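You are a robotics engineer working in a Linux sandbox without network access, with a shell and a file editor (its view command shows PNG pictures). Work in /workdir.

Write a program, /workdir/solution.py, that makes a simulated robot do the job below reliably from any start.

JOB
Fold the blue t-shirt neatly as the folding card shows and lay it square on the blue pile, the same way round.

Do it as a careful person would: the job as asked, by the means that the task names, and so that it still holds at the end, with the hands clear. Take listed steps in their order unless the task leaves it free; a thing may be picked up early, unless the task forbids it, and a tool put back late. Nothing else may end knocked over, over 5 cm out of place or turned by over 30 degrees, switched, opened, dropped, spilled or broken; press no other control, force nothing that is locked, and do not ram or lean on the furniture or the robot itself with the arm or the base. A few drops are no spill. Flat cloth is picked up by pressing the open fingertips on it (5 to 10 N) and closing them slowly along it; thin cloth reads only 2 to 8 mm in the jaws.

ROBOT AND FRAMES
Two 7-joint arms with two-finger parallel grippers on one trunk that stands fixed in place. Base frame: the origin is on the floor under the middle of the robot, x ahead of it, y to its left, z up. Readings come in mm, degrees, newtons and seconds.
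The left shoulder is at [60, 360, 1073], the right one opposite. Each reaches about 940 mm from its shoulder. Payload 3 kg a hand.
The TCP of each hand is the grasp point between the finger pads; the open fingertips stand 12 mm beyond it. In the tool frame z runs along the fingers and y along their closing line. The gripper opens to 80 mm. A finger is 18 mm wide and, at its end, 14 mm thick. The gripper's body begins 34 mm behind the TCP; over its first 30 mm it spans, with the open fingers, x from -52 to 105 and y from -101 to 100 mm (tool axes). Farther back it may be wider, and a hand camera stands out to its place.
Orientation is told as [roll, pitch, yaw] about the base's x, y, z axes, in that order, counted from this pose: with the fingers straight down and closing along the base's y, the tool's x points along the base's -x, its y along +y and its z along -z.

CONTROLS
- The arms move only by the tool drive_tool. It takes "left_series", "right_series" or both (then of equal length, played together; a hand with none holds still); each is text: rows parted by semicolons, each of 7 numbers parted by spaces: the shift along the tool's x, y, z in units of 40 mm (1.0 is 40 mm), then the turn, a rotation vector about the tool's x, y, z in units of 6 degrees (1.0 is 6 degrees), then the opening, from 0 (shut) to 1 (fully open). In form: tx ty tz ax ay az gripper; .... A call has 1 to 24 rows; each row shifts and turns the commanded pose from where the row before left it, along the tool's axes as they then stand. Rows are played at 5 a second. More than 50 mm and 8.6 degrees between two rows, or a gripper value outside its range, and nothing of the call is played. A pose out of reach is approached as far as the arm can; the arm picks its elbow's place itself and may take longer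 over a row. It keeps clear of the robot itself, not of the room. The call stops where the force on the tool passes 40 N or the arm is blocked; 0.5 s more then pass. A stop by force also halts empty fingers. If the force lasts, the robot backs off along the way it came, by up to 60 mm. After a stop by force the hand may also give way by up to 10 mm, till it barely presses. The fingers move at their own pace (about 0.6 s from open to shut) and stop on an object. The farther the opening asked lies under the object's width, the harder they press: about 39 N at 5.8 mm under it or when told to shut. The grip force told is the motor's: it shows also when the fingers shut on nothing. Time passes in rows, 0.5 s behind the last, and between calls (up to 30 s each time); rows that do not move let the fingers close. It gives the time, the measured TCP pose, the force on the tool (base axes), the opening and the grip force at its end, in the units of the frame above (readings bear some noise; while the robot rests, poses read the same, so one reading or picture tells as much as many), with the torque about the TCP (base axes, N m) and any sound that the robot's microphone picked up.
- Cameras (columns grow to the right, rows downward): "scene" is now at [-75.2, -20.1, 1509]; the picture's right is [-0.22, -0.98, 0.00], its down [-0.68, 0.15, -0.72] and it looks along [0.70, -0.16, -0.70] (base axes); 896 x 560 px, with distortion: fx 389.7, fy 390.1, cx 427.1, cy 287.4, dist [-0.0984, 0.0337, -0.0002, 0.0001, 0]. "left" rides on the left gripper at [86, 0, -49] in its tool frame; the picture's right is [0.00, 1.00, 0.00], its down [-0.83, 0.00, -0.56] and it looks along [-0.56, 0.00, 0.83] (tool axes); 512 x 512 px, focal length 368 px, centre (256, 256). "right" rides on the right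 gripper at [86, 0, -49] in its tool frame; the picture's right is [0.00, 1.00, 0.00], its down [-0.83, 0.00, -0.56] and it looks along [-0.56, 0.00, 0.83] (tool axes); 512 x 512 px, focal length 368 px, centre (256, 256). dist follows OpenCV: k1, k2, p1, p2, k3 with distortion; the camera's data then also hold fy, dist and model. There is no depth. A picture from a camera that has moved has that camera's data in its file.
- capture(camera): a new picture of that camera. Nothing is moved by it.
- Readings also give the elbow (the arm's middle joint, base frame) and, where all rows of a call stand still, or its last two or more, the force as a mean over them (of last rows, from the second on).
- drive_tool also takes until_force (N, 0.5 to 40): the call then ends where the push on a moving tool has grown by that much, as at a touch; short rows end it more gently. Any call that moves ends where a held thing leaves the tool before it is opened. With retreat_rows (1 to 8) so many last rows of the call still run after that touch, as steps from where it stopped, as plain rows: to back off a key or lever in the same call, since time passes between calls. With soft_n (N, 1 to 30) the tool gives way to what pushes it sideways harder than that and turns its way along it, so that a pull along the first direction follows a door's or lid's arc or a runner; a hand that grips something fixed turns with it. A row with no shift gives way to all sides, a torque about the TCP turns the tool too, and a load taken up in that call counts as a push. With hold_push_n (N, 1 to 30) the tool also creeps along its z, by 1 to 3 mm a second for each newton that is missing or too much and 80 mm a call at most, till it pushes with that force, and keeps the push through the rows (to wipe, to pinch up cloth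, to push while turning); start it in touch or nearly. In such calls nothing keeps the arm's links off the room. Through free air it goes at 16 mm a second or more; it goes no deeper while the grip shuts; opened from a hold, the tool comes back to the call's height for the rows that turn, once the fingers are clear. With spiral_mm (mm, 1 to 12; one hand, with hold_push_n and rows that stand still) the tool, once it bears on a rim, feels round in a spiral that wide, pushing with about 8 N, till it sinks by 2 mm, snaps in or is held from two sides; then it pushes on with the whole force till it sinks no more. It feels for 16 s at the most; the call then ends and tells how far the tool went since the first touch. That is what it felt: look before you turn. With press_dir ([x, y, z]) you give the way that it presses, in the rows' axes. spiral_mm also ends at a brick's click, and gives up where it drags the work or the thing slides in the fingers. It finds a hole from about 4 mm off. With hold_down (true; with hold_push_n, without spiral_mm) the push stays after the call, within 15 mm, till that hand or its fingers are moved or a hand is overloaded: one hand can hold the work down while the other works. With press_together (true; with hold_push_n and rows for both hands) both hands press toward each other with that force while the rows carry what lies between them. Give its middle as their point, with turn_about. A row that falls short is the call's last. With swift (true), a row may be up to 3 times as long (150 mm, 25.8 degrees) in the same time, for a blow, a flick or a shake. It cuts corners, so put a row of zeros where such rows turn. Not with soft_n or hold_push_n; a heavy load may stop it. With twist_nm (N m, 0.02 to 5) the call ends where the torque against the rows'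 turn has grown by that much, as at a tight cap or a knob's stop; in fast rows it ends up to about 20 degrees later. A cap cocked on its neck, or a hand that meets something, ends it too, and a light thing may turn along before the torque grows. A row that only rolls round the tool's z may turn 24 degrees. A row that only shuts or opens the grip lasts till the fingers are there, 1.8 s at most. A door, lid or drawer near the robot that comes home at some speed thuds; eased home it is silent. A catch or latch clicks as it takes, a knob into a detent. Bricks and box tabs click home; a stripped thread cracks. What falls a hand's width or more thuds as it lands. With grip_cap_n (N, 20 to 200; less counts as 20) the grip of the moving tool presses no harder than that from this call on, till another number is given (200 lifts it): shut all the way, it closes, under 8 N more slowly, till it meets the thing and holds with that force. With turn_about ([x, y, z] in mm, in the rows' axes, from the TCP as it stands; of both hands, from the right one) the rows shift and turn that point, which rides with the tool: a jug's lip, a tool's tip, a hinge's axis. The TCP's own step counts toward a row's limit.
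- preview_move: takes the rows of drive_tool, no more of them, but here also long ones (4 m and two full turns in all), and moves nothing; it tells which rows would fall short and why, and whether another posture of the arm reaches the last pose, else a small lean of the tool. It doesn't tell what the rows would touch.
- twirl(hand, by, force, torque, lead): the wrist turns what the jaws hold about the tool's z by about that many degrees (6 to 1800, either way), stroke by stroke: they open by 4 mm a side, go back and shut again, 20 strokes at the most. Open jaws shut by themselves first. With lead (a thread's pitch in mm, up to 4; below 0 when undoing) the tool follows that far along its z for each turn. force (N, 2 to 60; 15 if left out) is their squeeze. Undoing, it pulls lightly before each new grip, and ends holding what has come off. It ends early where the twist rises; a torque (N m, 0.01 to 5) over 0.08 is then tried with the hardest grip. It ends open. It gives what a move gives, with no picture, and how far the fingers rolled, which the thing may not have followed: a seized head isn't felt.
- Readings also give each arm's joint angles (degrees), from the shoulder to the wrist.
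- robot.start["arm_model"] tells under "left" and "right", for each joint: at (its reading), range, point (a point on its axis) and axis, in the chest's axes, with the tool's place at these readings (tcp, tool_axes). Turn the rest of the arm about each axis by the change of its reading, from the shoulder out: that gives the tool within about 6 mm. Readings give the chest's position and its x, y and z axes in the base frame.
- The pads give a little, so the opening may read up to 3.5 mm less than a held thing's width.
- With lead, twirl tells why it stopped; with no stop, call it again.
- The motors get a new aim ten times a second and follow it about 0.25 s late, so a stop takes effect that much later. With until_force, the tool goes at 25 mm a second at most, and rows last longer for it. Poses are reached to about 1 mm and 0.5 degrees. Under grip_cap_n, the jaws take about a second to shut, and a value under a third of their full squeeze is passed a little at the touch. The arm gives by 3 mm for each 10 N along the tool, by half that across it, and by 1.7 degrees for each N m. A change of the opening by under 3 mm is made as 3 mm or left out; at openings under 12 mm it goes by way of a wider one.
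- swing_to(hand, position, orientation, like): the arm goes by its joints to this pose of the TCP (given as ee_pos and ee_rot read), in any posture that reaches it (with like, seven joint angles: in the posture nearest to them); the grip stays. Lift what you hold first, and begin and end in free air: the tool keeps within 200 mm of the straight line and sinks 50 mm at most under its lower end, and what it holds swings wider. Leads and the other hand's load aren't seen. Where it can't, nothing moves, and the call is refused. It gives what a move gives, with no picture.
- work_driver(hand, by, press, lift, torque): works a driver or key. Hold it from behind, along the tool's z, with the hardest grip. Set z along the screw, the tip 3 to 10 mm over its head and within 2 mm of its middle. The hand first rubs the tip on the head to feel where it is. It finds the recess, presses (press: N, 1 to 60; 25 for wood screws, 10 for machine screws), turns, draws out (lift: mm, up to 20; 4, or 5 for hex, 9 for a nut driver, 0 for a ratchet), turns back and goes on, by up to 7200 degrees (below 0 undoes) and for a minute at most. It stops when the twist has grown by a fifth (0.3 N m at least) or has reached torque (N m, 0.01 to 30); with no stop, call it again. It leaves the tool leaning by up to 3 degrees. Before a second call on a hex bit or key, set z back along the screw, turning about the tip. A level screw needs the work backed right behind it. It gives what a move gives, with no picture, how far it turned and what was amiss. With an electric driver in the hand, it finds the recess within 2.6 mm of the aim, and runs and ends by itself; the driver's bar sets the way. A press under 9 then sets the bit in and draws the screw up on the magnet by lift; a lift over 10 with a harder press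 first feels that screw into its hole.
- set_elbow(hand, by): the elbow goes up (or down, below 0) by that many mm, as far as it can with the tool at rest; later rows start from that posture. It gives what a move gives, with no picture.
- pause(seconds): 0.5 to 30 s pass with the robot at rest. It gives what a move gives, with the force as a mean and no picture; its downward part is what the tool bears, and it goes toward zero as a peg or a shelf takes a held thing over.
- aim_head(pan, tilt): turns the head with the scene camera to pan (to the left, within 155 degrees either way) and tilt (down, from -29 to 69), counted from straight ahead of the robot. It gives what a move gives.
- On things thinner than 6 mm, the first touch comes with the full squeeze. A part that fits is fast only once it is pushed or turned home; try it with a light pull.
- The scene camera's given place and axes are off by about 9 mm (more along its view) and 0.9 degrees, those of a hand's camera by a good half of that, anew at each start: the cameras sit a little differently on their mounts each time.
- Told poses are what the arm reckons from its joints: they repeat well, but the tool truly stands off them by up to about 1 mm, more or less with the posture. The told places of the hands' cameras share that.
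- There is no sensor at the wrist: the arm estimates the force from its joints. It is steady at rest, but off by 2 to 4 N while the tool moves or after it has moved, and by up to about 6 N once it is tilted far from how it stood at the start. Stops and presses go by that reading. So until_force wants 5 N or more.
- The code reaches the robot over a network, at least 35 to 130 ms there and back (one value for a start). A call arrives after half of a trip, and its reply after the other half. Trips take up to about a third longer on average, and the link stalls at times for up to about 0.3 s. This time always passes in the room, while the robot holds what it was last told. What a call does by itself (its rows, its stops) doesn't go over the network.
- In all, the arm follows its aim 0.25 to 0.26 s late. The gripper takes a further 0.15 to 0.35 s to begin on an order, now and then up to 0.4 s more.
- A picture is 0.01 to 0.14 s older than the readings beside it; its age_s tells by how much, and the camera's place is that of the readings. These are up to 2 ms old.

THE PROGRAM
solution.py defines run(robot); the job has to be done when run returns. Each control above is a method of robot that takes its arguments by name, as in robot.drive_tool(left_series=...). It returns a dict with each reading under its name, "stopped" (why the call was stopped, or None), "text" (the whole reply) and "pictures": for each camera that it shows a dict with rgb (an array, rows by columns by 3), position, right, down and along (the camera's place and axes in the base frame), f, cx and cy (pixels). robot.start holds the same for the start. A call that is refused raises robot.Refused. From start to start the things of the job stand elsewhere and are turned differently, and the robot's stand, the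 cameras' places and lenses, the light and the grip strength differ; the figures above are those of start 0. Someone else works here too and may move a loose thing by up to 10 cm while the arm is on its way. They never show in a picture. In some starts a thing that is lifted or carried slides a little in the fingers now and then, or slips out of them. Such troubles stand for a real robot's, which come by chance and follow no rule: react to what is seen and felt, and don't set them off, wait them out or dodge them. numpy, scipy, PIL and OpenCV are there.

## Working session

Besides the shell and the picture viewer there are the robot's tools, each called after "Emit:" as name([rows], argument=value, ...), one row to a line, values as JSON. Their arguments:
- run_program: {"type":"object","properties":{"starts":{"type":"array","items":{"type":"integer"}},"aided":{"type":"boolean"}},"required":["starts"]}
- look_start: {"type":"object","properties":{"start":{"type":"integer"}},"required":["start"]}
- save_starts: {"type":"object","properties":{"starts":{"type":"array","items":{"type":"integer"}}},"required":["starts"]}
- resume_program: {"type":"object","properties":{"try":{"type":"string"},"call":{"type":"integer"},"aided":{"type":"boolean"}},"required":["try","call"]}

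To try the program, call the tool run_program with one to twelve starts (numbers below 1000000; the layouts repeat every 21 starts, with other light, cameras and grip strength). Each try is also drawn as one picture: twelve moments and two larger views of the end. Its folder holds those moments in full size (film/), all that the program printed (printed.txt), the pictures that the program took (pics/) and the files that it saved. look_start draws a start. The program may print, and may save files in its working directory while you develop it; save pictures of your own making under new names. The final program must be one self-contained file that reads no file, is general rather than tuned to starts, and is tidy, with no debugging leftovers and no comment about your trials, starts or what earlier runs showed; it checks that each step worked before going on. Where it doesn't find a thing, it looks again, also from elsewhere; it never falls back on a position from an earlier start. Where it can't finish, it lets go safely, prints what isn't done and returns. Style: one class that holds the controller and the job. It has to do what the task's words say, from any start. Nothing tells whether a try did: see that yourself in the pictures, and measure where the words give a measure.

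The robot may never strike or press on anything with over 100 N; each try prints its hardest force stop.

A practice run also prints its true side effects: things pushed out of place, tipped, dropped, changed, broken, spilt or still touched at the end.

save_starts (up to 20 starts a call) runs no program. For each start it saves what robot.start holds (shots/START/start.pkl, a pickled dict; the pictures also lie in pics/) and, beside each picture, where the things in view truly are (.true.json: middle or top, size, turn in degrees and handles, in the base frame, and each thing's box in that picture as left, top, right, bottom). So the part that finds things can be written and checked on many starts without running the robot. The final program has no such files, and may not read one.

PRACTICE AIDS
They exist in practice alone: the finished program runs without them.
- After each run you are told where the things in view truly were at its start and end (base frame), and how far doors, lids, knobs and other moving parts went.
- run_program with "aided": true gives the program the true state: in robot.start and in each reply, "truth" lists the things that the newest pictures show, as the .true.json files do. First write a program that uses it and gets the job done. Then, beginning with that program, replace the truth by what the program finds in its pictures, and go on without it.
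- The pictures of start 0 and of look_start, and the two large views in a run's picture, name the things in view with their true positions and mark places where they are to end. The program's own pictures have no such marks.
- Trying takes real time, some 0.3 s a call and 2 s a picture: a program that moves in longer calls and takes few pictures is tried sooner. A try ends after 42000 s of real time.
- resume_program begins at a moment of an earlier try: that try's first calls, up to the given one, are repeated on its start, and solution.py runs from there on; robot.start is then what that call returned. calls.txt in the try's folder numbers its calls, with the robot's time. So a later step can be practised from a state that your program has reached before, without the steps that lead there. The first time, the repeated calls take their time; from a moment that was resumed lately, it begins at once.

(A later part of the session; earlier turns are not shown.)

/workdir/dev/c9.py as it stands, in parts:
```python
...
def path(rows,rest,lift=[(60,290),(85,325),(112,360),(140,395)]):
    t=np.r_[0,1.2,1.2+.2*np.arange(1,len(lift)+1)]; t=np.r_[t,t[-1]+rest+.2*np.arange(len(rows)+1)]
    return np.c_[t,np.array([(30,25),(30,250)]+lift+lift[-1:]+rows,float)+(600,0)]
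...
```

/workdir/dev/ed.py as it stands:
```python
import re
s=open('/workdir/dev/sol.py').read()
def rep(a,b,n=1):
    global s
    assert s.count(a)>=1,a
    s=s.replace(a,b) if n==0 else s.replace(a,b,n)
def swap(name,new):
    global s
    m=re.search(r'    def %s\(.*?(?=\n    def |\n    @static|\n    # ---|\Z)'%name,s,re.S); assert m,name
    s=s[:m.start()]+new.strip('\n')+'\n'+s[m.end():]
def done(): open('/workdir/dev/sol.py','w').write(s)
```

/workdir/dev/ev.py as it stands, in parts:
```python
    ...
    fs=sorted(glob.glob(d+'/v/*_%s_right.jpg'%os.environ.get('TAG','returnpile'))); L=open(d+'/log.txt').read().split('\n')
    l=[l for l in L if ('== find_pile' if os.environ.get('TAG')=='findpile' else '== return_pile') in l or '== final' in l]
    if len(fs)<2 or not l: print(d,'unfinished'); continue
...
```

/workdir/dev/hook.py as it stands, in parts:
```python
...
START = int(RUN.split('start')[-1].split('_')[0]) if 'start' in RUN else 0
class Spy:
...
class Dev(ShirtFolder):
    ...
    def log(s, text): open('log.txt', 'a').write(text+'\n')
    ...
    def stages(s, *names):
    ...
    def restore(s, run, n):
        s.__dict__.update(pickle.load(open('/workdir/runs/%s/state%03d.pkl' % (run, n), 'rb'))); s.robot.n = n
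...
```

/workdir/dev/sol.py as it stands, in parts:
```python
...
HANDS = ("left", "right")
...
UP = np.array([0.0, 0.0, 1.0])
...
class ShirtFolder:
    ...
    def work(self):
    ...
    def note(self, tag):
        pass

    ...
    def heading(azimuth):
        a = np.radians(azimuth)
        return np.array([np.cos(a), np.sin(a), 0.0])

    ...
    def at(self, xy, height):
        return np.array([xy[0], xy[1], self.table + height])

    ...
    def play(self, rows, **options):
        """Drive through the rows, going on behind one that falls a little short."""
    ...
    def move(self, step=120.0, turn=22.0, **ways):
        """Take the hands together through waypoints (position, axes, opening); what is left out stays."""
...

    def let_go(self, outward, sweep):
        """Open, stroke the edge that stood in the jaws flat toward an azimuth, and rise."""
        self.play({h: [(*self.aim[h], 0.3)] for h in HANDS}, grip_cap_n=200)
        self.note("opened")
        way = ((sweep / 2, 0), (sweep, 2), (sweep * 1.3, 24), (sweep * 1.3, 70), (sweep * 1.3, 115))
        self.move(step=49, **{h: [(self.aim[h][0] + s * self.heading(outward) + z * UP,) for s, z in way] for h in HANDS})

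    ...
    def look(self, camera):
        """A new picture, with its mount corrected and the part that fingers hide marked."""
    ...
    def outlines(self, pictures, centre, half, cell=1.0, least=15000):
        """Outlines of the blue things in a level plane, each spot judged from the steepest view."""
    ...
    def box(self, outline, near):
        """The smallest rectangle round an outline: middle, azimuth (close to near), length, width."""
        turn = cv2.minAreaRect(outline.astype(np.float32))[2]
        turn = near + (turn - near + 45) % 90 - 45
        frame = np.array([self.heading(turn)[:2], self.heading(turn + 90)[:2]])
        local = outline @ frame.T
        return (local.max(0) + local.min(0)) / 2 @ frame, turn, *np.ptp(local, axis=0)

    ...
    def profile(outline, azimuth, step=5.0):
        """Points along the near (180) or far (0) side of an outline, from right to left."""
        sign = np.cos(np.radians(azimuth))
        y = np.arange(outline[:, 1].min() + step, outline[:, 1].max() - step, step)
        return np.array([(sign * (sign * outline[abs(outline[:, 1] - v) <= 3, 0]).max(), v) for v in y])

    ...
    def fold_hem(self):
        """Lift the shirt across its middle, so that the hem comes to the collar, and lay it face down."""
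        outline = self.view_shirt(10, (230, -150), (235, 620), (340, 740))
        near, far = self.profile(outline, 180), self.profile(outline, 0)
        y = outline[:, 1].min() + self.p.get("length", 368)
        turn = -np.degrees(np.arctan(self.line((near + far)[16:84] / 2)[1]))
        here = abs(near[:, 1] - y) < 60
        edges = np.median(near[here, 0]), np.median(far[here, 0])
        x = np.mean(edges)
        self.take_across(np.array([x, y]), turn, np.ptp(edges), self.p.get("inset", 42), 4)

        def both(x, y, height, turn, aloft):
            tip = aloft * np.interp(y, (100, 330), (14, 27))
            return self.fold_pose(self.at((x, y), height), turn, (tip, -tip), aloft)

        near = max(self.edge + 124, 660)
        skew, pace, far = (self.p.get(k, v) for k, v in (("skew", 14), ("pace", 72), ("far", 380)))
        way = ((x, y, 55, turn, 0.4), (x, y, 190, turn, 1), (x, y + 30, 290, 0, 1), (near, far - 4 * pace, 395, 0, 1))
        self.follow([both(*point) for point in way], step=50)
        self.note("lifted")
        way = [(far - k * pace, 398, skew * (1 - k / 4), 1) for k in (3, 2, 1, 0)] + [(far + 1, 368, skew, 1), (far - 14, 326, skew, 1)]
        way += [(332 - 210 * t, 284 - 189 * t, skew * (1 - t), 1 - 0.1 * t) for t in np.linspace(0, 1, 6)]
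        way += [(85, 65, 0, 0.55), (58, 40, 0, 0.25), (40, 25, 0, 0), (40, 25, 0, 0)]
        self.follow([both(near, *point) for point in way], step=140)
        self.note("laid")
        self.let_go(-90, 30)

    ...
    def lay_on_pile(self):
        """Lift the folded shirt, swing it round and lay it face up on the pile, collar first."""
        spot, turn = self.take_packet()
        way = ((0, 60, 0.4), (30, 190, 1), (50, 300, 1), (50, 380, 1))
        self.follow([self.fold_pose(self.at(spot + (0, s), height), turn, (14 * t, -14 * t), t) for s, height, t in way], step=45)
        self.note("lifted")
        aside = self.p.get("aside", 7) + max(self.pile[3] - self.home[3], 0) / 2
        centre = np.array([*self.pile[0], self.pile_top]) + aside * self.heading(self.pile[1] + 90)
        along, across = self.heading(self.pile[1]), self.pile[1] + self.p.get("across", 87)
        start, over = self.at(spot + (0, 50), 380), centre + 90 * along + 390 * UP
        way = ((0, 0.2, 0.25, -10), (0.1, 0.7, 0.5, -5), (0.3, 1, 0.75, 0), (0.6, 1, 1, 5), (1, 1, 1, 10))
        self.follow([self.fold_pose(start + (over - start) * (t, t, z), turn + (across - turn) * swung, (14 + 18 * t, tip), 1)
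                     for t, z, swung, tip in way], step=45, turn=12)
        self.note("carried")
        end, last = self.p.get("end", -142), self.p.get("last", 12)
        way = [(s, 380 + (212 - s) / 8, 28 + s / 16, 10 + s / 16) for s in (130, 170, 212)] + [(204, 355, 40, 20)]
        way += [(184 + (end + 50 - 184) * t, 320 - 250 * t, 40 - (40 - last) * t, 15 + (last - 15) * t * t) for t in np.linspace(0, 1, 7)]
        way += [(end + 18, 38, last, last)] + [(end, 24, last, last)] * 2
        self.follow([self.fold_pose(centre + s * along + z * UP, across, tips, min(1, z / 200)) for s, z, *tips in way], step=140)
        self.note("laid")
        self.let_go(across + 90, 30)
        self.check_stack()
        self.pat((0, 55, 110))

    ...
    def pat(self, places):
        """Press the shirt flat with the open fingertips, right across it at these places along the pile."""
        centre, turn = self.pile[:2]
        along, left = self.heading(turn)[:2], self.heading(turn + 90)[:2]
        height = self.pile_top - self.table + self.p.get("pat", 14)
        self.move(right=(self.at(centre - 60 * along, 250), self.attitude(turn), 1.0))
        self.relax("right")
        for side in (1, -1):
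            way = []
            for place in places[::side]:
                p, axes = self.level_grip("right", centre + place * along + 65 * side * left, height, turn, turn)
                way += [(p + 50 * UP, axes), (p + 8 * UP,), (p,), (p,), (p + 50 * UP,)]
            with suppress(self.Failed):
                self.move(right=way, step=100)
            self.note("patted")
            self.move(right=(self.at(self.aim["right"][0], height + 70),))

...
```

```bash
cd /workdir; cat > /tmp/e.py <<'EOF'
exec(open('/workdir/dev/ed.py').read())
rep('def let_go(self, outward, sweep):','def let_go(self, outward, sweep, opening=0.3):')
rep('self.play({h: [(*self.aim[h], 0.3)] for h in HANDS}, grip_cap_n=200)','self.play({h: [(*self.aim[h], opening)] for h in HANDS}, grip_cap_n=200)')
rep('self.p.get("pat", 14)','self.p.get("pat", 9)')
done()
EOF
python /tmp/e.py
cat > dev/r22.py <<'EOF'
def run(robot):
    s = Dev(Spy(robot)); s.restore('037_start100',112); s.p['joints']=0; s.note('laid')
    opening,sweep,lift=VARIANT
    outward=s.pile[1]+87+90
    s.play({h: [(*s.aim[h], opening)] for h in HANDS}, grip_cap_n=200); s.note('opened'); s.tag='opened'; s.look('left')
    way = ((sweep / 2, lift/2), (sweep, 2+lift), (sweep * 1.3, 24+lift), (sweep * 1.3, 70), (sweep * 1.3, 115))
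    s.move(step=49, **{h: [(s.aim[h][0] + d * s.heading(outward) + z * UP,) for d, z in way] for h in HANDS})
    s.note('== lay_on_pile'); s.tag='swept'; s.look('left')
    print(VARIANT); print(''.join(l[:330] + '\n' for l in open('log.txt').read().split('\n')))
EOF
(cat dev/sol.py dev/hook.py dev/r22.py; echo "VARIANT=(0.3,30,0)") > solution.py
```

```text
(no output)
```

Emit:
resume_program(try="037_start100", call=112, aided=true)

```text
start 100: the program ran to its end; ended at 162 s after 4 calls; force stops 0; side effects: gown pile was pushed out of place; picture: runs/038_start100/film.png
truly, at the start (base frame, mm): blue t-shirt middle [762.0, -154.0, 755.0], its own corners (two of the hem, then the upper outer ends) [[792.0, 125.0, 755.0], [765.0, 109.0, 742.0], [854.0, -31.0, 771.0], [636.0, -207.0, 751.0]], the middle of its top edge [809.0, -300.0, 747.0], 32% lying open
truly, at the end (base frame, mm): blue t-shirt middle [651.0, -247.0, 791.0], its own corners (two of the hem, then the upper outer ends) [[724.0, -139.0, 794.0], [832.0, -264.0, 788.0], [758.0, -192.0, 786.0], [733.0, -220.0, 795.0]], the middle of its top edge [812.0, -184.0, 781.0], 30% lying open; folded blue t-shirt middle [683.0, -251.0, 769.0], turned -70.0 degrees; folded blue t-shirt middle [687.0, -261.0, 749.0], turned -72.0 degrees
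(0.3, 30, 0)
112 laid t158.9 L[522,-224,815] w8.4 R[568,-376,813] w6.1 own[[747,-147,788],[840,-266,788],[770,-195,788],[754,-221,794]] neck[838,-192,781] o0.28 top846 @19:22
113 opened t160.2 L[521,-226,814] w24.3 R[568,-376,813] w23.9 own[[747,-146,788],[840,-266,788],[770,-195,788],[755,-221,794]] neck[838,-192,781] o0.28 top842 @19:23
115 == lay_on_pile t162.0 L[485,-237,929] w24.3 R[531,-388,928] w23.9 own[[724,-139,794],[832,-264,788],[758,-192,786],[733,-220,795]] neck[812,-184,781] o0.30 top815 box[[870,-344,782],[716,-56,764],[442,-208,786],[558,-416,792]] F[-2,-1,0] folded blue [683,-251,769]/-70.0 folded blue [687,-261,749]/-72.0 @19:24
```

```bash
cd /workdir; (cat dev/sol.py dev/hook.py dev/r22.py; echo "VARIANT=(0.55,40,0)") > solution.py
```

```text
(no output)
```

Emit:
resume_program(try="037_start100", call=112, aided=true)

```text
start 100: the program ran to its end; ended at 162 s after 4 calls; force stops 0; side effects: gown pile was pushed out of place; picture: runs/039_start100/film.png
truly, at the start (base frame, mm): blue t-shirt middle [762.0, -154.0, 755.0], its own corners (two of the hem, then the upper outer ends) [[792.0, 125.0, 755.0], [765.0, 109.0, 742.0], [854.0, -31.0, 771.0], [636.0, -207.0, 751.0]], the middle of its top edge [809.0, -300.0, 747.0], 32% lying open
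truly, at the end (base frame, mm): blue t-shirt middle [668.0, -247.0, 792.0], its own corners (two of the hem, then the upper outer ends) [[747.0, -146.0, 788.0], [840.0, -266.0, 788.0], [770.0, -195.0, 788.0], [755.0, -221.0, 794.0]], the middle of its top edge [838.0, -192.0, 781.0], 30% lying open; folded blue t-shirt middle [683.0, -251.0, 769.0], turned -70.0 degrees; folded blue t-shirt middle [687.0, -261.0, 749.0], turned -72.0 degrees
(0.55, 40, 0)
112 laid t158.9 L[522,-224,815] w8.4 R[568,-376,813] w6.1 own[[747,-147,788],[840,-266,788],[770,-195,788],[754,-221,794]] neck[838,-192,781] o0.28 top846 @19:43
113 opened t160.2 L[521,-226,814] w44.1 R[568,-376,813] w44.1 own[[747,-146,788],[840,-266,788],[770,-195,788],[755,-221,794]] neck[838,-192,781] o0.29 top837 @19:44
115 == lay_on_pile t162.0 L[472,-241,928] w44.1 R[518,-392,928] w44.1 own[[747,-146,788],[840,-266,788],[770,-195,788],[755,-221,794]] neck[838,-192,781] o0.30 top819 box[[881,-340,781],[746,-60,764],[467,-201,801],[565,-415,795]] F[-2,-1,0] folded blue [683,-251,769]/-70.0 folded blue [687,-261,749]/-72.0 @19:44
```

```bash
cd /workdir; (cat dev/sol.py dev/hook.py dev/r22.py; echo "VARIANT=(0.75,46,0)") > solution.py
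```

```text
(no output)
```

Emit:
resume_program(try="037_start100", call=112, aided=true)

```text
start 100: the program ran to its end; ended at 163 s after 4 calls; force stops 0; side effects: gown pile was pushed out of place; picture: runs/040_start100/film.png
truly, at the start (base frame, mm): blue t-shirt middle [762.0, -154.0, 755.0], its own corners (two of the hem, then the upper outer ends) [[792.0, 125.0, 755.0], [765.0, 109.0, 742.0], [854.0, -31.0, 771.0], [636.0, -207.0, 751.0]], the middle of its top edge [809.0, -300.0, 747.0], 32% lying open
truly, at the end (base frame, mm): blue t-shirt middle [668.0, -247.0, 792.0], its own corners (two of the hem, then the upper outer ends) [[747.0, -146.0, 788.0], [840.0, -266.0, 788.0], [770.0, -195.0, 788.0], [755.0, -221.0, 794.0]], the middle of its top edge [838.0, -192.0, 781.0], 30% lying open; folded blue t-shirt middle [683.0, -251.0, 769.0], turned -70.0 degrees; folded blue t-shirt middle [687.0, -261.0, 749.0], turned -72.0 degrees
(0.75, 46, 0)
112 laid t158.9 L[522,-224,815] w8.4 R[568,-376,813] w6.1 own[[747,-147,788],[840,-266,788],[770,-195,788],[754,-221,794]] neck[838,-192,781] o0.28 top846 @19:46
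113 opened t160.2 L[521,-226,813] w60.4 R[569,-376,813] w59.7 own[[747,-146,788],[840,-266,788],[770,-195,788],[755,-221,794]] neck[838,-192,781] o0.29 top833 @19:47
115 == lay_on_pile t162.7 L[464,-243,929] w60.4 R[512,-394,928] w59.7 own[[747,-146,788],[840,-266,788],[770,-195,788],[755,-221,794]] neck[838,-192,781] o0.30 top819 box[[881,-340,781],[746,-60,764],[467,-202,800],[565,-415,795]] F[-1,-1,0] folded blue [683,-251,769]/-70.0 folded blue [687,-261,749]/-72.0 @19:47
```

```bash
cd /workdir; python dev/s.py 038,039,040 'opened_left,swept_left' 6 320
```

```text
(no output)
```

View /workdir/pics/a.jpg

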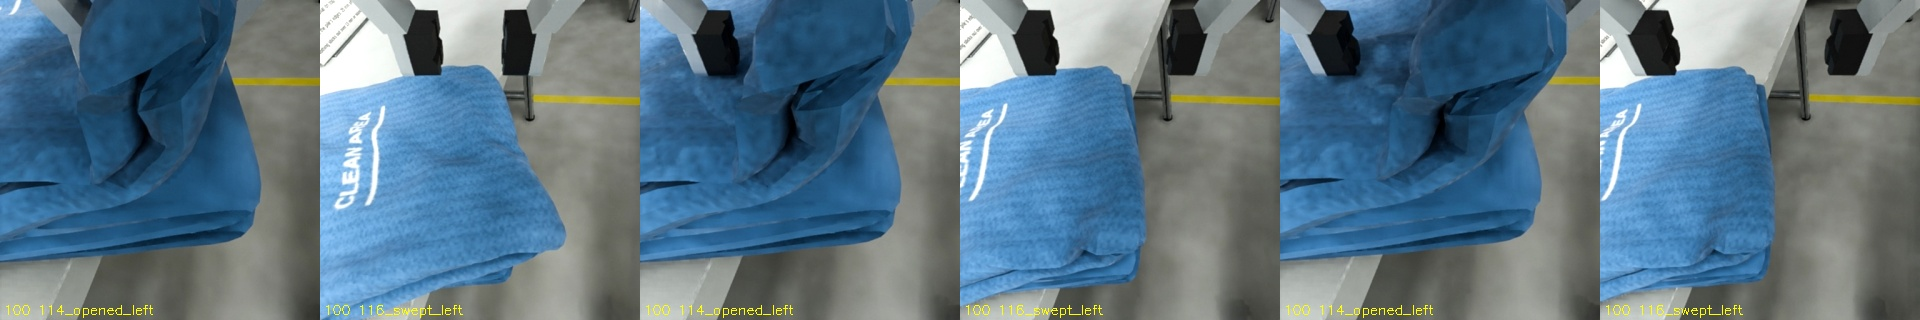

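```bash
cd /workdir; cat > /tmp/e.py <<'EOF'
exec(open('/workdir/dev/ed.py').read())
rep('self.let_go(-90, 30)','self.let_go(-90, 43, 0.65)')
rep('self.let_go(across + 90, 30)','self.let_go(across + 90, 43, 0.65)')
done()
EOF
python /tmp/e.py
cat > dev/sw.py <<'EOF'
"""strip after the Z-lay, relative to the table edge"""
import os,sys,glob,pickle,cv2,re,numpy as np
exec(open('dev/sol.py').read())
def load(f):
    p=pickle.load(open(f[:-4]+'.cam','rb')); p['rgb']=cv2.imread(f)[...,::-1]; p['free']=np.unpackbits(p['free']).reshape(p['rgb'].shape[:2]); return p
s=ShirtFolder.__new__(ShirtFolder)
for b in sys.argv[1:]:
  rows=[]
  for d in sorted(glob.glob('runs/%s_start*'%b),key=lambda d:int(d.split('start')[1])):
    L=open(d+'/log.txt').read() if os.path.exists(d+'/log.txt') else ''
    fs=sorted(glob.glob(d+'/v/*foldhem*.jpg'))[:2]
    if len(fs)<2: continue
    edge=float(re.search(r'^edge (\S+)',L,re.M).group(1))
    o=s.outlines([load(f) for f in fs],np.array([edge+220,0,750.]),(320,430))[0]
    n,f=s.profile(o,180),s.profile(o,0); y0=o[:,1].min(); at=lambda p,y:np.median(p[abs(p[:,1]-y0-y)<20,0])-edge
    ys=(630,500,368,220,90)
    laid=[l for l in L.split('\n') if ' laid ' in l][0]; pe=[l for l in L.split('\n') if ' peeled ' in l][0]
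    w=re.findall(r' w([\d.]+)',pe); F=re.search(r'F(\S+)',pe).group(1)
    neck=eval(re.search(r'neck(\S+)',[l for l in L.split('\n') if '== fold_far_side' in l][0]).group(1))
    par=' '.join(re.findall(r": ([-\d.]+)[,}]",L.split('\n')[0]))
    rows.append((edge>530,'%-4s %-14s e%.0f near %s far %s W %s neckoff %3.0f w%s F%s'%(d.split('start')[1],par,edge,*[' '.join('%3.0f'%v for v in r) for r in ([at(n,y) for y in ys],[at(f,y) for y in ys],[at(f,y)-at(n,y) for y in ys])],neck[0]-edge-(at(n,90)+at(f,90))/2,'/'.join(w),F)))
  print(b); print('\n'.join(r[1] for r in sorted(rows,key=lambda r:r[0])))
EOF
python dev/sw.py 034 036 037
```

```text
Traceback (most recent call last):
  File "/workdir/dev/sw.py", line 13, in <module>
    edge=float(re.search(r'^edge (\S+)',L,re.M).group(1))
               ^^^^^^^^^^^^^^^^^^^^^^^^^^^^^^^^^^^^^^
AttributeError: 'NoneType' object has no attribute 'group'
```

```bash
cd /workdir; sed -i "s/edge=float(re.search(r'^edge (\\\\S+)',L,re.M).group(1))/edge=pickle.load(open(sorted(glob.glob(d+'\/state*.pkl'))[-1],'rb'))['edge']/" dev/sw.py; grep -n "edge=" dev/sw.py; python dev/sw.py 034 036 037
```

```text
13:    edge=pickle.load(open(sorted(glob.glob(d+'/state*.pkl'))[-1],'rb'))['edge']
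034
60   1 68 13 265    e510 near  17  14   9   9  16 far 272 260 258 265 275 W 255 246 249 256 259 neckoff  -1 w4.0/3.5 F[4,-2,1][0,2,-2]
62   1 68 18 265    e512 near  14  11   6   8  15 far 272 275 276 281 284 W 258 264 270 273 269 neckoff  16 w4.2/3.9 F[-2,1,-3][1,-1,-3]
65   1 76 13 257    e510 near  17  13  12  15  25 far 270 267 270 276 282 W 253 254 258 261 257 neckoff  -4 w5.0/3.4 F[1,-1,0][-2,1,0]
68   1 68 13 249    e510 near  28  24  22  23  29 far 276 267 266 273 278 W 248 243 244 250 249 neckoff  -3 w3.8/3.2 F[1,-1,1][2,1,-1]
70   1 68 18 249    e510 near  21  15   9  12  23 far 272 271 272 278 288 W 251 256 262 266 265 neckoff  -7 w4.0/3.8 F[1,-4,-1][1,-2,-2]
61   1 76 13 265    e560 near  32  20  12  12  18 far 287 278 280 281 289 W 255 258 268 269 271 neckoff -11 w5.2/3.6 F[-1,0,-1][2,0,-1]
63   1 76 18 265    e562 near  15   9   6  11  20 far 272 262 255 263 271 W 257 253 249 252 251 neckoff   1 w3.7/3.5 F[1,-4,-2][-2,0,1]
64   1 68 13 257    e560 near  21  14   9  11  18 far 283 277 271 269 274 W 262 263 262 258 256 neckoff   8 w3.9/3.1 F[1,-4,-2][0,3,3]
66   1 68 18 257    e561 near  21  16  12  18  27 far 275 268 268 277 290 W 254 252 256 259 263 neckoff  30 w3.9/3.1 F[1,-1,1][-1,1,-3]
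67   1 76 18 257    e561 near  15  11  12  18  28 far 274 260 261 272 281 W 259 249 249 254 253 neckoff   4 w3.7/3.7 F[0,-1,-1][1,4,-3]
69   1 76 13 249    e560 near  31  25  14  16  27 far 274 268 269 277 287 W 243 243 255 261 260 neckoff   8 w5.7/3.8 F[2,0,-1][0,3,-1]
71   1 76 18 249    e560 near  21  20  12  15  25 far 270 271 274 278 282 W 249 251 262 263 257 neckoff   6 w5.5/4.5 F[1,4,2][0,2,1]
036
72   1 0 10 10      e512 near  16  10   8  10  19 far 271 276 278 277 282 W 255 266 270 267 263 neckoff -13 w4.2/3.6 F[-2,-3,-1][1,5,0]
73   1 8 10 10      e508 near  20   8   4  13  25 far 263 259 259 264 271 W 243 251 255 251 246 neckoff -16 w4.1/3.6 F[1,-4,0][1,0,-2]
74   1 16 10 10     e511 near  11   9   8  12  19 far 273 269 267 271 278 W 262 260 259 259 259 neckoff -20 w4.4/3.7 F[-1,-5,0][0,4,1]
75   1 0 15 15      e511 near  19  11   8  11  20 far 270 259 254 263 275 W 251 248 246 252 255 neckoff -18 w4.2/3.8 F[-1,0,-2][0,0,2]
78   1 0 10 10      e510 near  19  12  14  16  18 far 264 257 259 264 273 W 245 245 245 248 255 neckoff   2 w3.8/3.5 F[-1,0,-2][-5,-2,0]
81   1 0 15 15      e509 near  17  11   9  11  17 far 273 268 266 270 273 W 256 257 257 259 256 neckoff -13 w3.8/3.6 F[-3,2,0][1,0,-2]
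83   1 16 15 15     e509 near  16  12   6  10  15 far 268 262 259 265 275 W 252 250 252 255 260 neckoff  -3 w4.2/3.9 F[1,-2,0][-1,1,-3]
76   1 8 15 15      e560 near  18  13  11  14  21 far 276 273 268 270 273 W 258 260 257 256 252 neckoff -10 w3.8/3.4 F[0,-2,1][-2,3,-4]
77   1 16 15 15     e558 near   8   8   8  11  19 far 266 258 258 268 280 W 258 250 250 257 261 neckoff   9 w4.1/3.9 F[1,-1,0][0,3,0]
79   1 8 10 10      e560 near  13   4   4  10  21 far 270 270 268 273 283 W 257 266 264 263 262 neckoff  -5 w4.8/3.8 F[-1,-2,0][-2,0,-6]
80   1 16 10 10     e559 near  31  18  13  12  17 far 287 281 280 283 285 W 256 263 267 271 268 neckoff -17 w6.2/3.4 F[0,-5,-2][1,2,-3]
82   1 8 15 15      e560 near  19  12  11  11  18 far 269 257 258 262 269 W 250 245 247 251 251 neckoff   2 w4.8/3.0 F[1,-2,1][-1,2,-1]
037
96   1 14 1         e509 near  20   9   4   8  17 far 278 275 278 279 278 W 258 266 274 271 261 neckoff -10 w3.9/3.9 F[0,-3,-3][-1,0,-2]
99   1 10 1         e510 near  10   6   7  11  17 far 261 261 269 276 284 W 251 255 262 265 267 neckoff  -8 w3.8/4.1 F[1,-1,-3][-1,3,2]
102  1 14 0         e509 near  13   5   3   9  18 far 268 259 252 262 279 W 255 254 249 253 261 neckoff  -2 w2.9/3.8 F[-2,-1,-4][2,3,-1]
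104  1 14 0         e510 near  14  12  19  29  44 far 272 271 282 302 320 W 258 259 262 273 276 neckoff   4 w4.1/5.1 F[-2,-2,1][-1,1,1]
107  1 10 0         e508 near  11   3   7   8  15 far 271 270 274 274 280 W 260 267 267 266 265 neckoff  -3 w4.1/3.8 F[-2,-2,0][0,-4,-5]
97   1 10 1         e560 near  14   9   5  10  19 far 267 269 267 273 279 W 253 260 262 263 260 neckoff  -0 w3.8/3.6 F[-1,-1,2][-1,0,0]
98   1 14 1         e559 near  21  13   8  11  20 far 273 267 265 269 275 W 252 254 257 258 255 neckoff   4 w4.5/3.9 F[0,-2,-2][2,-1,0]
100  1 14 0         e558 near  13  10   7  12  23 far 267 249 252 264 278 W 254 239 245 252 255 neckoff -10 w4.2/3.4 F[1,-1,-2][-3,2,-2]
101  1 10 0         e558 near   9   6   3   6  15 far 267 260 257 264 275 W 258 254 254 258 260 neckoff  -2 w4.4/4.1 F[-5,0,1][0,-2,1]
103  1 10 0         e560 near   9   9   6  10  16 far 268 266 263 270 278 W 259 257 257 260 262 neckoff  10 w4.5/3.8 F[3,-2,-3][-4,-1,1]
105  1 10 0         e560 near  21  13   8  12  19 far 277 259 261 273 278 W 256 246 253 261 259 neckoff -17 w4.4/4.0 F[0,0,-3][0,0,1]
106  1 14 0         e560 near   6   2   6  12  22 far 275 276 269 274 287 W 269 274 264 262 265 neckoff -10 w4.6/3.8 F[0,-3,-1][-2,1,2]
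```

```bash
cd /workdir; cat > dev/bx.py <<'EOF'
"""true corners of the laid shirt in the top slab's frame"""
import sys,glob,re,numpy as np
for b in sys.argv[1:]:
  for d in sorted(glob.glob('runs/%s_start*'%b),key=lambda d:int(d.split('start')[1])):
    L=[l for l in open(d+'/log.txt').read().split('\n') if '== final' in l or '== return_pile' in l or '== finish' in l]
    if not L: continue
    l=[l for l in L if 'folded blue' in l and 'box' in l]
    if not l: continue
    l=l[-1]
    pc=[np.array(eval(m)) for m in re.findall(r'folded blue (\[.*?\])',l)]; yaw=[float(m) for m in re.findall(r'folded blue \[.*?\]/(\S+)',l)]
    k=int(np.argmax([p[2] for p in pc])); pc=pc[k]; a=np.radians(yaw[k]+90); A=np.array([[np.cos(a),np.sin(a),0],[-np.sin(a),np.cos(a),0],[0,0,1]])
    B=(np.array(eval(re.search(r'box(\S+)',l).group(1)))-pc)@A.T-(0,0,10); B=sorted(B.tolist(),key=lambda p:(p[0]<0,p[1]<0)); B=np.array(B)
    O=(np.array(eval(re.search(r'own(\S+)',l).group(1)))-pc)@A.T
    print(d[5:].ljust(13),' '.join('(%4.0f %4.0f %3.0f)'%tuple(p) for p in B),'Wfar %3.0f Wnear %3.0f'%(B[0,1]-B[1,1],B[2,1]-B[3,1]),'hem',O[:2,:2].round().astype(int).tolist(),'cuffs',O[2:,:2].round().astype(int).tolist())
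EOF
python dev/bx.py 034 036 037
```

```text
034_start60   ( 133  135  12) ( 147 -154   5) (-178  110  30) (-169 -133  23) Wfar 289 Wnear 243 hem [[133, 65], [148, -90]] cuffs [[88, -13], [55, -30]]
034_start61   ( 141  154   5) ( 137 -168 -20) (-176  129  16) (-179 -134  27) Wfar 321 Wnear 262 hem [[112, 82], [123, -113]] cuffs [[86, -57], [56, 10]]
034_start62   ( 140  131  32) ( 156 -154  -8) (-164  130  24) (-166 -136  20) Wfar 284 Wnear 266 hem [[140, 95], [145, -80]] cuffs [[116, -6], [61, 21]]
034_start63   ( 136  134  15) ( 135 -163   4) (-182  113  20) (-173 -126  17) Wfar 297 Wnear 239 hem [[133, 56], [151, -110]] cuffs [[94, -47], [50, -45]]
034_start64   ( 145  138   6) ( 148 -167 -23) (-168   99  19) (-170 -152  14) Wfar 305 Wnear 251 hem [[123, 75], [131, -121]] cuffs [[93, -58], [91, -16]]
034_start66   ( 148  152   6) ( 145 -152 -13) (-176  116  26) (-170 -132  18) Wfar 304 Wnear 248 hem [[134, 55], [121, -70]] cuffs [[101, -4], [63, 0]]
034_start67   ( 141  139   1) ( 148 -144  18) (-170  117  18) (-173 -128  24) Wfar 283 Wnear 245 hem [[134, 63], [131, -73]] cuffs [[96, -24], [63, -29]]
034_start68   ( 123  138  15) ( 145 -158 -13) (-182  108  15) (-172 -130  21) Wfar 296 Wnear 238 hem [[96, 20], [139, -79]] cuffs [[98, -42], [68, -38]]
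034_start69   ( 139  146  13) ( 149 -141   9) (-179  115  30) (-170 -131  11) Wfar 288 Wnear 246 hem [[142, 79], [138, -87]] cuffs [[80, -16], [71, -16]]
034_start70   ( 141  155   4) ( 155 -144   4) (-179  125  27) (-170 -136  18) Wfar 298 Wnear 261 hem [[108, 66], [130, -57]] cuffs [[82, -38], [74, 7]]
034_start71   ( 139  151  -1) ( 152 -153  -3) (-175  124  20) (-171 -139  23) Wfar 303 Wnear 263 hem [[119, 70], [111, -80]] cuffs [[79, -46], [67, 1]]
036_start72   ( 137  162  -2) ( 156 -139   5) (-179  131  31) (-172 -133  27) Wfar 300 Wnear 264 hem [[99, 65], [125, -45]] cuffs [[77, -3], [94, 28]]
036_start73   ( 146  134   9) ( 148 -131   6) (-173  130  25) (-175 -120  26) Wfar 265 Wnear 250 hem [[78, 69], [122, -72]] cuffs [[44, 22], [55, -37]]
036_start74   ( 149  122  14) ( 146 -152  -7) (-184  126  22) (-175 -131  19) Wfar 273 Wnear 257 hem [[109, 66], [126, -54]] cuffs [[70, -20], [63, 7]]
036_start75   ( 127  131  26) ( 161 -113  14) (-177  114  28) (-171 -131  26) Wfar 243 Wnear 245 hem [[118, 54], [137, -66]] cuffs [[84, -17], [47, -30]]
036_start76   ( 146  123  16) ( 141 -136   2) (-178  122  27) (-177 -120  29) Wfar 258 Wnear 242 hem [[121, 123], [123, -68]] cuffs [[85, -15], [76, 11]]
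036_start77   ( 134  152   3) ( 153 -104   1) (-179  123  26) (-168 -122  12) Wfar 255 Wnear 245 hem [[136, 93], [115, -51]] cuffs [[81, -4], [65, -15]]
036_start78   ( 122  142   9) ( 149 -150   4) (-172  116  30) (-162 -130  20) Wfar 292 Wnear 246 hem [[143, 77], [159, -71]] cuffs [[95, -5], [59, -39]]
036_start79   ( 148  146   5) ( 156 -139   1) (-176  131  24) (-175 -130  26) Wfar 285 Wnear 261 hem [[115, 69], [131, -75]] cuffs [[81, -42], [75, 17]]
036_start80   ( 145  143   1) ( 145 -154  -8) (-170  136  40) (-182 -127  24) Wfar 297 Wnear 263 hem [[95, 61], [126, -72]] cuffs [[77, -51], [65, 6]]
036_start81   ( 123  148  18) ( 141 -136  13) (-183  128  27) (-170 -130  22) Wfar 284 Wnear 258 hem [[118, 101], [145, -68]] cuffs [[96, -16], [42, 10]]
036_start82   ( 120  143  16) ( 158  -86  17) (-176  120  15) (-174 -121  17) Wfar 229 Wnear 241 hem [[125, 40], [136, -47]] cuffs [[86, -31], [66, -20]]
036_start83   ( 123  153   4) ( 147 -143  -2) (-182  124  28) (-172 -123   8) Wfar 295 Wnear 247 hem [[132, 75], [131, -14]] cuffs [[84, 11], [58, -4]]
037_start96   ( 133  160  -5) ( 158 -116   3) (-180  138  19) (-177 -129  14) Wfar 276 Wnear 267 hem [[104, 84], [120, -60]] cuffs [[82, 19], [75, 20]]
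037_start97   ( 152  140  16) ( 152 -157 -10) (-170  132  15) (-168 -131  12) Wfar 297 Wnear 263 hem [[126, 86], [125, -59]] cuffs [[101, -38], [75, 3]]
037_start98   ( 131  156  -3) ( 149 -148   2) (-185  126  18) (-171 -130  18) Wfar 304 Wnear 256 hem [[113, 49], [134, -78]] cuffs [[96, -12], [51, -17]]
037_start99   ( 121  158 -13) ( 140 -147   1) (-176  130  18) (-185 -129  11) Wfar 305 Wnear 259 hem [[129, 59], [126, -57]] cuffs [[80, 3], [63, -14]]
037_start100  ( 123  147  -1) ( 143 -153   3) (-211  123   6) (-175 -112  13) Wfar 300 Wnear 235 hem [[78, 88], [135, -66]] cuffs [[91, 29], [57, 10]]
037_start101  ( 152  148  10) ( 141 -151  -1) (-181  131  17) (-184 -116  16) Wfar 298 Wnear 248 hem [[118, 63], [130, -91]] cuffs [[81, -19], [83, -18]]
037_start102  ( 131  143   1) ( 154 -148   2) (-175  130  15) (-176 -116   7) Wfar 290 Wnear 246 hem [[133, 94], [145, -56]] cuffs [[101, 0], [56, -6]]
037_start103  ( 138  148   7) ( 148 -156   0) (-176  128  21) (-171 -133  14) Wfar 303 Wnear 261 hem [[127, 64], [126, -88]] cuffs [[106, -18], [56, -11]]
037_start104  ( 159  103   2) ( 134 -163 -14) (-181  146  21) (-180 -120  13) Wfar 265 Wnear 266 hem [[95, 79], [126, -86]] cuffs [[91, 7], [56, 31]]
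037_start105  ( 125  144   0) ( 146 -145   3) (-188  131   8) (-174 -121  17) Wfar 288 Wnear 252 hem [[99, 99], [133, -74]] cuffs [[75, 5], [68, 16]]
037_start106  (  62  409 -27) (  33  969 -19) (-230  953 -28) (-193  389 -29) Wfar -560 Wnear 564 hem [[-30, 968], [-129, 953]] cuffs [[16, 541], [-143, 506]]
037_start107  ( 149  144  -9) ( 152 -151  -7) (-168  141  14) (-168 -124  17) Wfar 295 Wnear 265 hem [[127, 69], [134, -67]] cuffs [[87, 40], [78, -14]]
```

```bash
cd /workdir; sed -i "s/l=\[l for l in L if ('== find_pile' if os.environ.get('TAG')=='findpile' else '== return_pile') in l or '== final' in l\]/l=[l for l in L if {'findpile':'== find_pile','checkstack':'== lay_on_pile'}.get(os.environ.get('TAG'),'== return_pile') in l and 'folded blue' in l or '== final' in l]/" dev/ev.py; TAG=checkstack python dev/ev.py 037 2>&1 | cut -c1-140
```

```text
/workdir/dev/ev.py:22: RuntimeWarning: divide by zero encountered in scalar divide
  px=s.project(P[0],flat+792*UP); im=cv2.remap(np.ascontiguousarray(P[0]['rgb'][...,::-1]),px,None,cv2.INTER_LINEAR); im=cv2.convertScaleAbs
96   1 14 1                 med 24 p99 42 top 39 up 16 | near -193/-197 neck 163, -4 | left 155/163 right 137/141
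97   1 10 1                 med 20 p99 31 top 42 up 22 | near -181/-186 neck 169, -3 | left 138/145 right 143/153
98   1 14 1                 med 26 p99 55 top 40 up 14 | near -190/-195 neck 160, 13 | left 138/148 right 136/152
99   1 10 1                 med 20 p99 36 top 35 up 14 | near -191/-194 neck 150,  8 | left 149/156 right 137/144
Traceback (most recent call last):
  File "/workdir/dev/ev.py", line 23, in <module>
    o=(s.outlines(P[:1],np.array([pc[0],pc[1],792.]),(250,220),least=50000)[0]-pc[:2])@A[:2,:2].T
       ~~~~~~~~~~~~~~~~~~~~~~~~~~~~~~~~~~~~~~~~~~~~~~~~~~~~~~~~~~~~~~~~~~~~^^^
IndexError: list index out of range
```

View /workdir/pics/a.jpg

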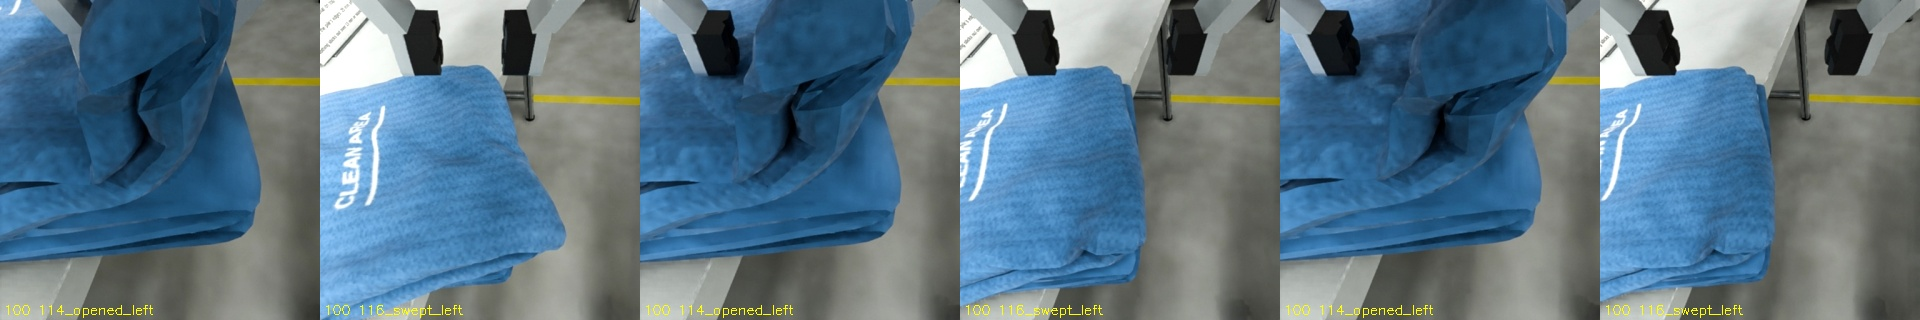

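```bash
cd /workdir; cat > dev/r23.py <<'EOF'
def run(robot):
    s = Dev(Spy(robot)); k=START%12; s.p['joints']=1; s.shots=()
    tw=[12,10,12][k%3]; s.p.update(twist=tw,near_twist=tw,out=[255,245,247][k%3])
    s.log(str(s.p))
    s.work(); s.stages('find_pile','final')
    s.log('edge %s table %s'%(s.edge,s.table))
EOF
cat dev/sol.py dev/hook.py dev/r23.py > solution.py; cp dev/sol.py dev/sol_041.py; python dev/fake.py 2>&1 | tail -3
```

```text
patted 141.6 [ 500  450 1100] [ 712 -618  846]
patted 146.0 [ 500  450 1100] [ 609 -754  846]
== finish
```

Emit:
run_program(starts=[108,109,110,111,112,113,114,115,116,117,118,119], aided=true)

```text
start 108: the program ran to its end; ended at 235 s after 153 calls; force stops 0; side effects: none; picture: runs/041_start108/film.png
truly, at the start (base frame, mm): blue t-shirt middle [777.0, -188.0, 755.0], its own corners (two of the hem, then the upper outer ends) [[853.0, 82.0, 755.0], [824.0, 71.0, 742.0], [888.0, -82.0, 771.0], [644.0, -219.0, 751.0]], the middle of its top edge [799.0, -340.0, 747.0], 32% lying open
truly, at the end (base frame, mm): blue t-shirt middle [769.0, -672.0, 792.0], its own corners (two of the hem, then the upper outer ends) [[905.0, -618.0, 781.0], [913.0, -721.0, 785.0], [874.0, -692.0, 787.0], [853.0, -693.0, 799.0]], the middle of its top edge [950.0, -666.0, 781.0], 28% lying open; folded blue t-shirt middle [783.0, -671.0, 769.0], turned -89.0 degrees; folded blue t-shirt middle [790.0, -675.0, 749.0], turned -91.0 degrees; folding card middle [1137.0, -653.0, 879.0], turned -90.0 degrees

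start 109: the program ran to its end; ended at 231 s after 142 calls; force stops 0; side effects: none; picture: runs/041_start109/film.png
truly, at the start (base frame, mm): blue t-shirt middle [745.0, -171.0, 755.0], its own corners (two of the hem, then the upper outer ends) [[781.0, 108.0, 755.0], [754.0, 93.0, 742.0], [840.0, -49.0, 771.0], [618.0, -220.0, 751.0]], the middle of its top edge [788.0, -317.0, 747.0], 32% lying open; folded blue t-shirt middle [766.0, -695.0, 769.0], turned -86.0 degrees; folded blue t-shirt middle [771.0, -699.0, 749.0], turned -89.0 degrees
truly, at the end (base frame, mm): blue t-shirt middle [748.0, -689.0, 791.0], its own corners (two of the hem, then the upper outer ends) [[889.0, -598.0, 786.0], [894.0, -762.0, 790.0], [862.0, -715.0, 785.0], [828.0, -679.0, 789.0]], the middle of its top edge [923.0, -669.0, 781.0], 29% lying open; folded blue t-shirt middle [765.0, -694.0, 769.0], turned -87.0 degrees; folded blue t-shirt middle [770.0, -695.0, 749.0], turned -88.0 degrees

start 110: the program ran to its end; ended at 223 s after 143 calls; force stops 0; side effects: none; picture: runs/041_start110/film.png
truly, at the start (base frame, mm): blue t-shirt middle [717.0, -244.0, 755.0], its own corners (two of the hem, then the upper outer ends) [[774.0, 31.0, 755.0], [746.0, 18.0, 742.0], [821.0, -130.0, 771.0], [587.0, -285.0, 751.0]], the middle of its top edge [749.0, -394.0, 747.0], 32% lying open
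truly, at the end (base frame, mm): blue t-shirt middle [688.0, -700.0, 792.0], its own corners (two of the hem, then the upper outer ends) [[797.0, -648.0, 781.0], [826.0, -734.0, 784.0], [771.0, -713.0, 784.0], [777.0, -703.0, 802.0]], the middle of its top edge [858.0, -701.0, 781.0], 27% lying open; folded blue t-shirt middle [714.0, -702.0, 769.0], turned -88.0 degrees; folded blue t-shirt middle [719.0, -705.0, 749.0], turned -90.0 degrees

start 111: the program ran to its end; ended at 232 s after 153 calls; force stops 0; side effects: none; picture: runs/041_start111/film.png
truly, at the start (base frame, mm): blue t-shirt middle [779.0, -184.0, 755.0], its own corners (two of the hem, then the upper outer ends) [[844.0, 89.0, 755.0], [815.0, 77.0, 742.0], [885.0, -73.0, 771.0], [647.0, -221.0, 751.0]], the middle of its top edge [806.0, -335.0, 747.0], 32% lying open
truly, at the end (base frame, mm): blue t-shirt middle [765.0, -656.0, 791.0], its own corners (two of the hem, then the upper outer ends) [[891.0, -585.0, 791.0], [898.0, -727.0, 785.0], [863.0, -674.0, 790.0], [857.0, -641.0, 788.0]], the middle of its top edge [944.0, -660.0, 781.0], 30% lying open; folded blue t-shirt middle [774.0, -655.0, 769.0], turned -93.0 degrees; folded blue t-shirt middle [780.0, -663.0, 749.0], turned -94.0 degrees

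start 112: the program ran to its end; ended at 222 s after 143 calls; force stops 0; side effects: none; picture: runs/041_start112/film.png
truly, at the start (base frame, mm): blue t-shirt middle [676.0, -253.0, 755.0], its own corners (two of the hem, then the upper outer ends) [[750.0, 17.0, 755.0], [721.0, 6.0, 742.0], [786.0, -146.0, 771.0], [543.0, -285.0, 751.0]], the middle of its top edge [698.0, -404.0, 747.0], 32% lying open
truly, at the end (base frame, mm): blue t-shirt middle [702.0, -694.0, 791.0], its own corners (two of the hem, then the upper outer ends) [[846.0, -604.0, 784.0], [877.0, -757.0, 781.0], [808.0, -694.0, 784.0], [776.0, -719.0, 796.0]], the middle of its top edge [869.0, -702.0, 782.0], 27% lying open; folded blue t-shirt middle [719.0, -699.0, 769.0], turned -89.0 degrees; folded blue t-shirt middle [725.0, -702.0, 749.0], turned -90.0 degrees

start 113: the program ran to its end; ended at 233 s after 149 calls; force stops 1, the hardest at 40 N; side effects: none; picture: runs/041_start113/film.png
truly, at the start (base frame, mm): blue t-shirt middle [745.0, -172.0, 755.0], its own corners (two of the hem, then the upper outer ends) [[782.0, 107.0, 755.0], [755.0, 92.0, 742.0], [840.0, -50.0, 771.0], [618.0, -221.0, 751.0]], the middle of its top edge [788.0, -318.0, 747.0], 32% lying open
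truly, at the end (base frame, mm): blue t-shirt middle [744.0, -663.0, 790.0], its own corners (two of the hem, then the upper outer ends) [[880.0, -615.0, 789.0], [889.0, -742.0, 786.0], [836.0, -702.0, 784.0], [831.0, -666.0, 791.0]], the middle of its top edge [922.0, -659.0, 781.0], 29% lying open; folded blue t-shirt middle [761.0, -659.0, 769.0], turned -89.0 degrees; folded blue t-shirt middle [768.0, -663.0, 749.0], turned -91.0 degrees

start 114: the program ran to its end; ended at 231 s after 142 calls; force stops 0; side effects: none; picture: runs/041_start114/film.png
truly, at the start (base frame, mm): blue t-shirt middle [729.0, -206.0, 755.0], its own corners (two of the hem, then the upper outer ends) [[778.0, 71.0, 755.0], [750.0, 57.0, 742.0], [829.0, -89.0, 771.0], [599.0, -249.0, 751.0]], the middle of its top edge [765.0, -354.0, 747.0], 32% lying open
truly, at the end (base frame, mm): blue t-shirt middle [733.0, -739.0, 791.0], its own corners (two of the hem, then the upper outer ends) [[862.0, -681.0, 790.0], [875.0, -792.0, 784.0], [833.0, -767.0, 793.0], [816.0, -750.0, 803.0]], the middle of its top edge [912.0, -729.0, 782.0], 27% lying open; folded blue t-shirt middle [755.0, -744.0, 769.0], turned -88.0 degrees; folded blue t-shirt middle [760.0, -746.0, 749.0], turned -89.0 degrees; folding card middle [1085.0, -705.0, 879.0], turned -98.0 degrees

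start 115: the program ran to its end; ended at 224 s after 143 calls; force stops 0; side effects: none; picture: runs/041_start115/film.png
truly, at the start (base frame, mm): blue t-shirt middle [760.0, -206.0, 755.0], its own corners (two of the hem, then the upper outer ends) [[842.0, 62.0, 755.0], [813.0, 52.0, 742.0], [874.0, -102.0, 771.0], [626.0, -234.0, 751.0]], the middle of its top edge [778.0, -358.0, 747.0], 32% lying open; folded blue t-shirt middle [710.0, -654.0, 769.0], turned -89.0 degrees; folded blue t-shirt middle [716.0, -662.0, 749.0], turned -91.0 degrees
truly, at the end (base frame, mm): blue t-shirt middle [695.0, -648.0, 791.0], its own corners (two of the hem, then the upper outer ends) [[799.0, -600.0, 787.0], [831.0, -667.0, 788.0], [791.0, -637.0, 786.0], [775.0, -636.0, 798.0]], the middle of its top edge [881.0, -629.0, 781.0], 29% lying open; folded blue t-shirt middle [720.0, -652.0, 769.0], turned -86.0 degrees; folded blue t-shirt middle [725.0, -653.0, 749.0], turned -88.0 degrees

start 116: the program ran to its end; ended at 219 s after 142 calls; force stops 0; side effects: none; picture: runs/041_start116/film.png
truly, at the start (base frame, mm): blue t-shirt middle [711.0, -230.0, 755.0], its own corners (two of the hem, then the upper outer ends) [[756.0, 47.0, 755.0], [729.0, 33.0, 742.0], [809.0, -112.0, 771.0], [582.0, -276.0, 751.0]], the middle of its top edge [749.0, -378.0, 747.0], 32% lying open
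truly, at the end (base frame, mm): blue t-shirt middle [742.0, -693.0, 790.0], its own corners (two of the hem, then the upper outer ends) [[864.0, -630.0, 787.0], [898.0, -742.0, 786.0], [850.0, -711.0, 785.0], [823.0, -663.0, 792.0]], the middle of its top edge [914.0, -670.0, 785.0], 29% lying open; folded blue t-shirt middle [759.0, -701.0, 769.0], turned -85.0 degrees; folded blue t-shirt middle [764.0, -699.0, 749.0], turned -86.0 degrees; folding card middle [1082.0, -703.0, 879.0], turned -83.0 degrees

start 117: the program ran to its end; ended at 232 s after 154 calls; force stops 0; side effects: none; picture: runs/041_start117/film.png
truly, at the start (base frame, mm): blue t-shirt middle [719.0, -277.0, 755.0], its own corners (two of the hem, then the upper outer ends) [[798.0, -8.0, 755.0], [769.0, -19.0, 742.0], [831.0, -172.0, 771.0], [586.0, -307.0, 751.0]], the middle of its top edge [739.0, -429.0, 747.0], 32% lying open
truly, at the end (base frame, mm): blue t-shirt middle [702.0, -782.0, 791.0], its own corners (two of the hem, then the upper outer ends) [[812.0, -722.0, 790.0], [843.0, -846.0, 783.0], [789.0, -799.0, 784.0], [804.0, -793.0, 793.0]], the middle of its top edge [884.0, -778.0, 781.0], 29% lying open; folded blue t-shirt middle [721.0, -782.0, 769.0], turned -88.0 degrees; folded blue t-shirt middle [726.0, -783.0, 749.0], turned -89.0 degrees

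start 118: the program ran to its end; ended at 251 s after 163 calls; force stops 0; side effects: none; picture: runs/041_start118/film.png
truly, at the start (base frame, mm): blue t-shirt middle [755.0, -174.0, 755.0], its own corners (two of the hem, then the upper outer ends) [[794.0, 104.0, 755.0], [767.0, 89.0, 742.0], [851.0, -54.0, 771.0], [627.0, -223.0, 751.0]], the middle of its top edge [796.0, -321.0, 747.0], 31% lying open
truly, at the end (base frame, mm): blue t-shirt middle [746.0, -678.0, 791.0], its own corners (two of the hem, then the upper outer ends) [[870.0, -595.0, 785.0], [880.0, -745.0, 785.0], [862.0, -689.0, 783.0], [833.0, -700.0, 797.0]], the middle of its top edge [925.0, -659.0, 781.0], 28% lying open; folded blue t-shirt middle [764.0, -682.0, 769.0], turned -87.0 degrees; folded blue t-shirt middle [769.0, -683.0, 749.0], turned -88.0 degrees

start 119: the program ran to its end; ended at 223 s after 142 calls; force stops 0; side effects: none; picture: runs/041_start119/film.png
truly, at the start (base frame, mm): blue t-shirt middle [722.0, -174.0, 755.0], its own corners (two of the hem, then the upper outer ends) [[793.0, 97.0, 755.0], [764.0, 86.0, 742.0], [831.0, -66.0, 771.0], [589.0, -208.0, 751.0]], the middle of its top edge [746.0, -325.0, 747.0], 32% lying open
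truly, at the end (base frame, mm): blue t-shirt middle [736.0, -651.0, 792.0], its own corners (two of the hem, then the upper outer ends) [[877.0, -580.0, 788.0], [860.0, -721.0, 794.0], [834.0, -689.0, 789.0], [826.0, -654.0, 800.0]], the middle of its top edge [907.0, -644.0, 781.0], 27% lying open; folded blue t-shirt middle [757.0, -654.0, 769.0], turned -90.0 degrees; folded blue t-shirt middle [764.0, -657.0, 749.0], turned -91.0 degrees
```

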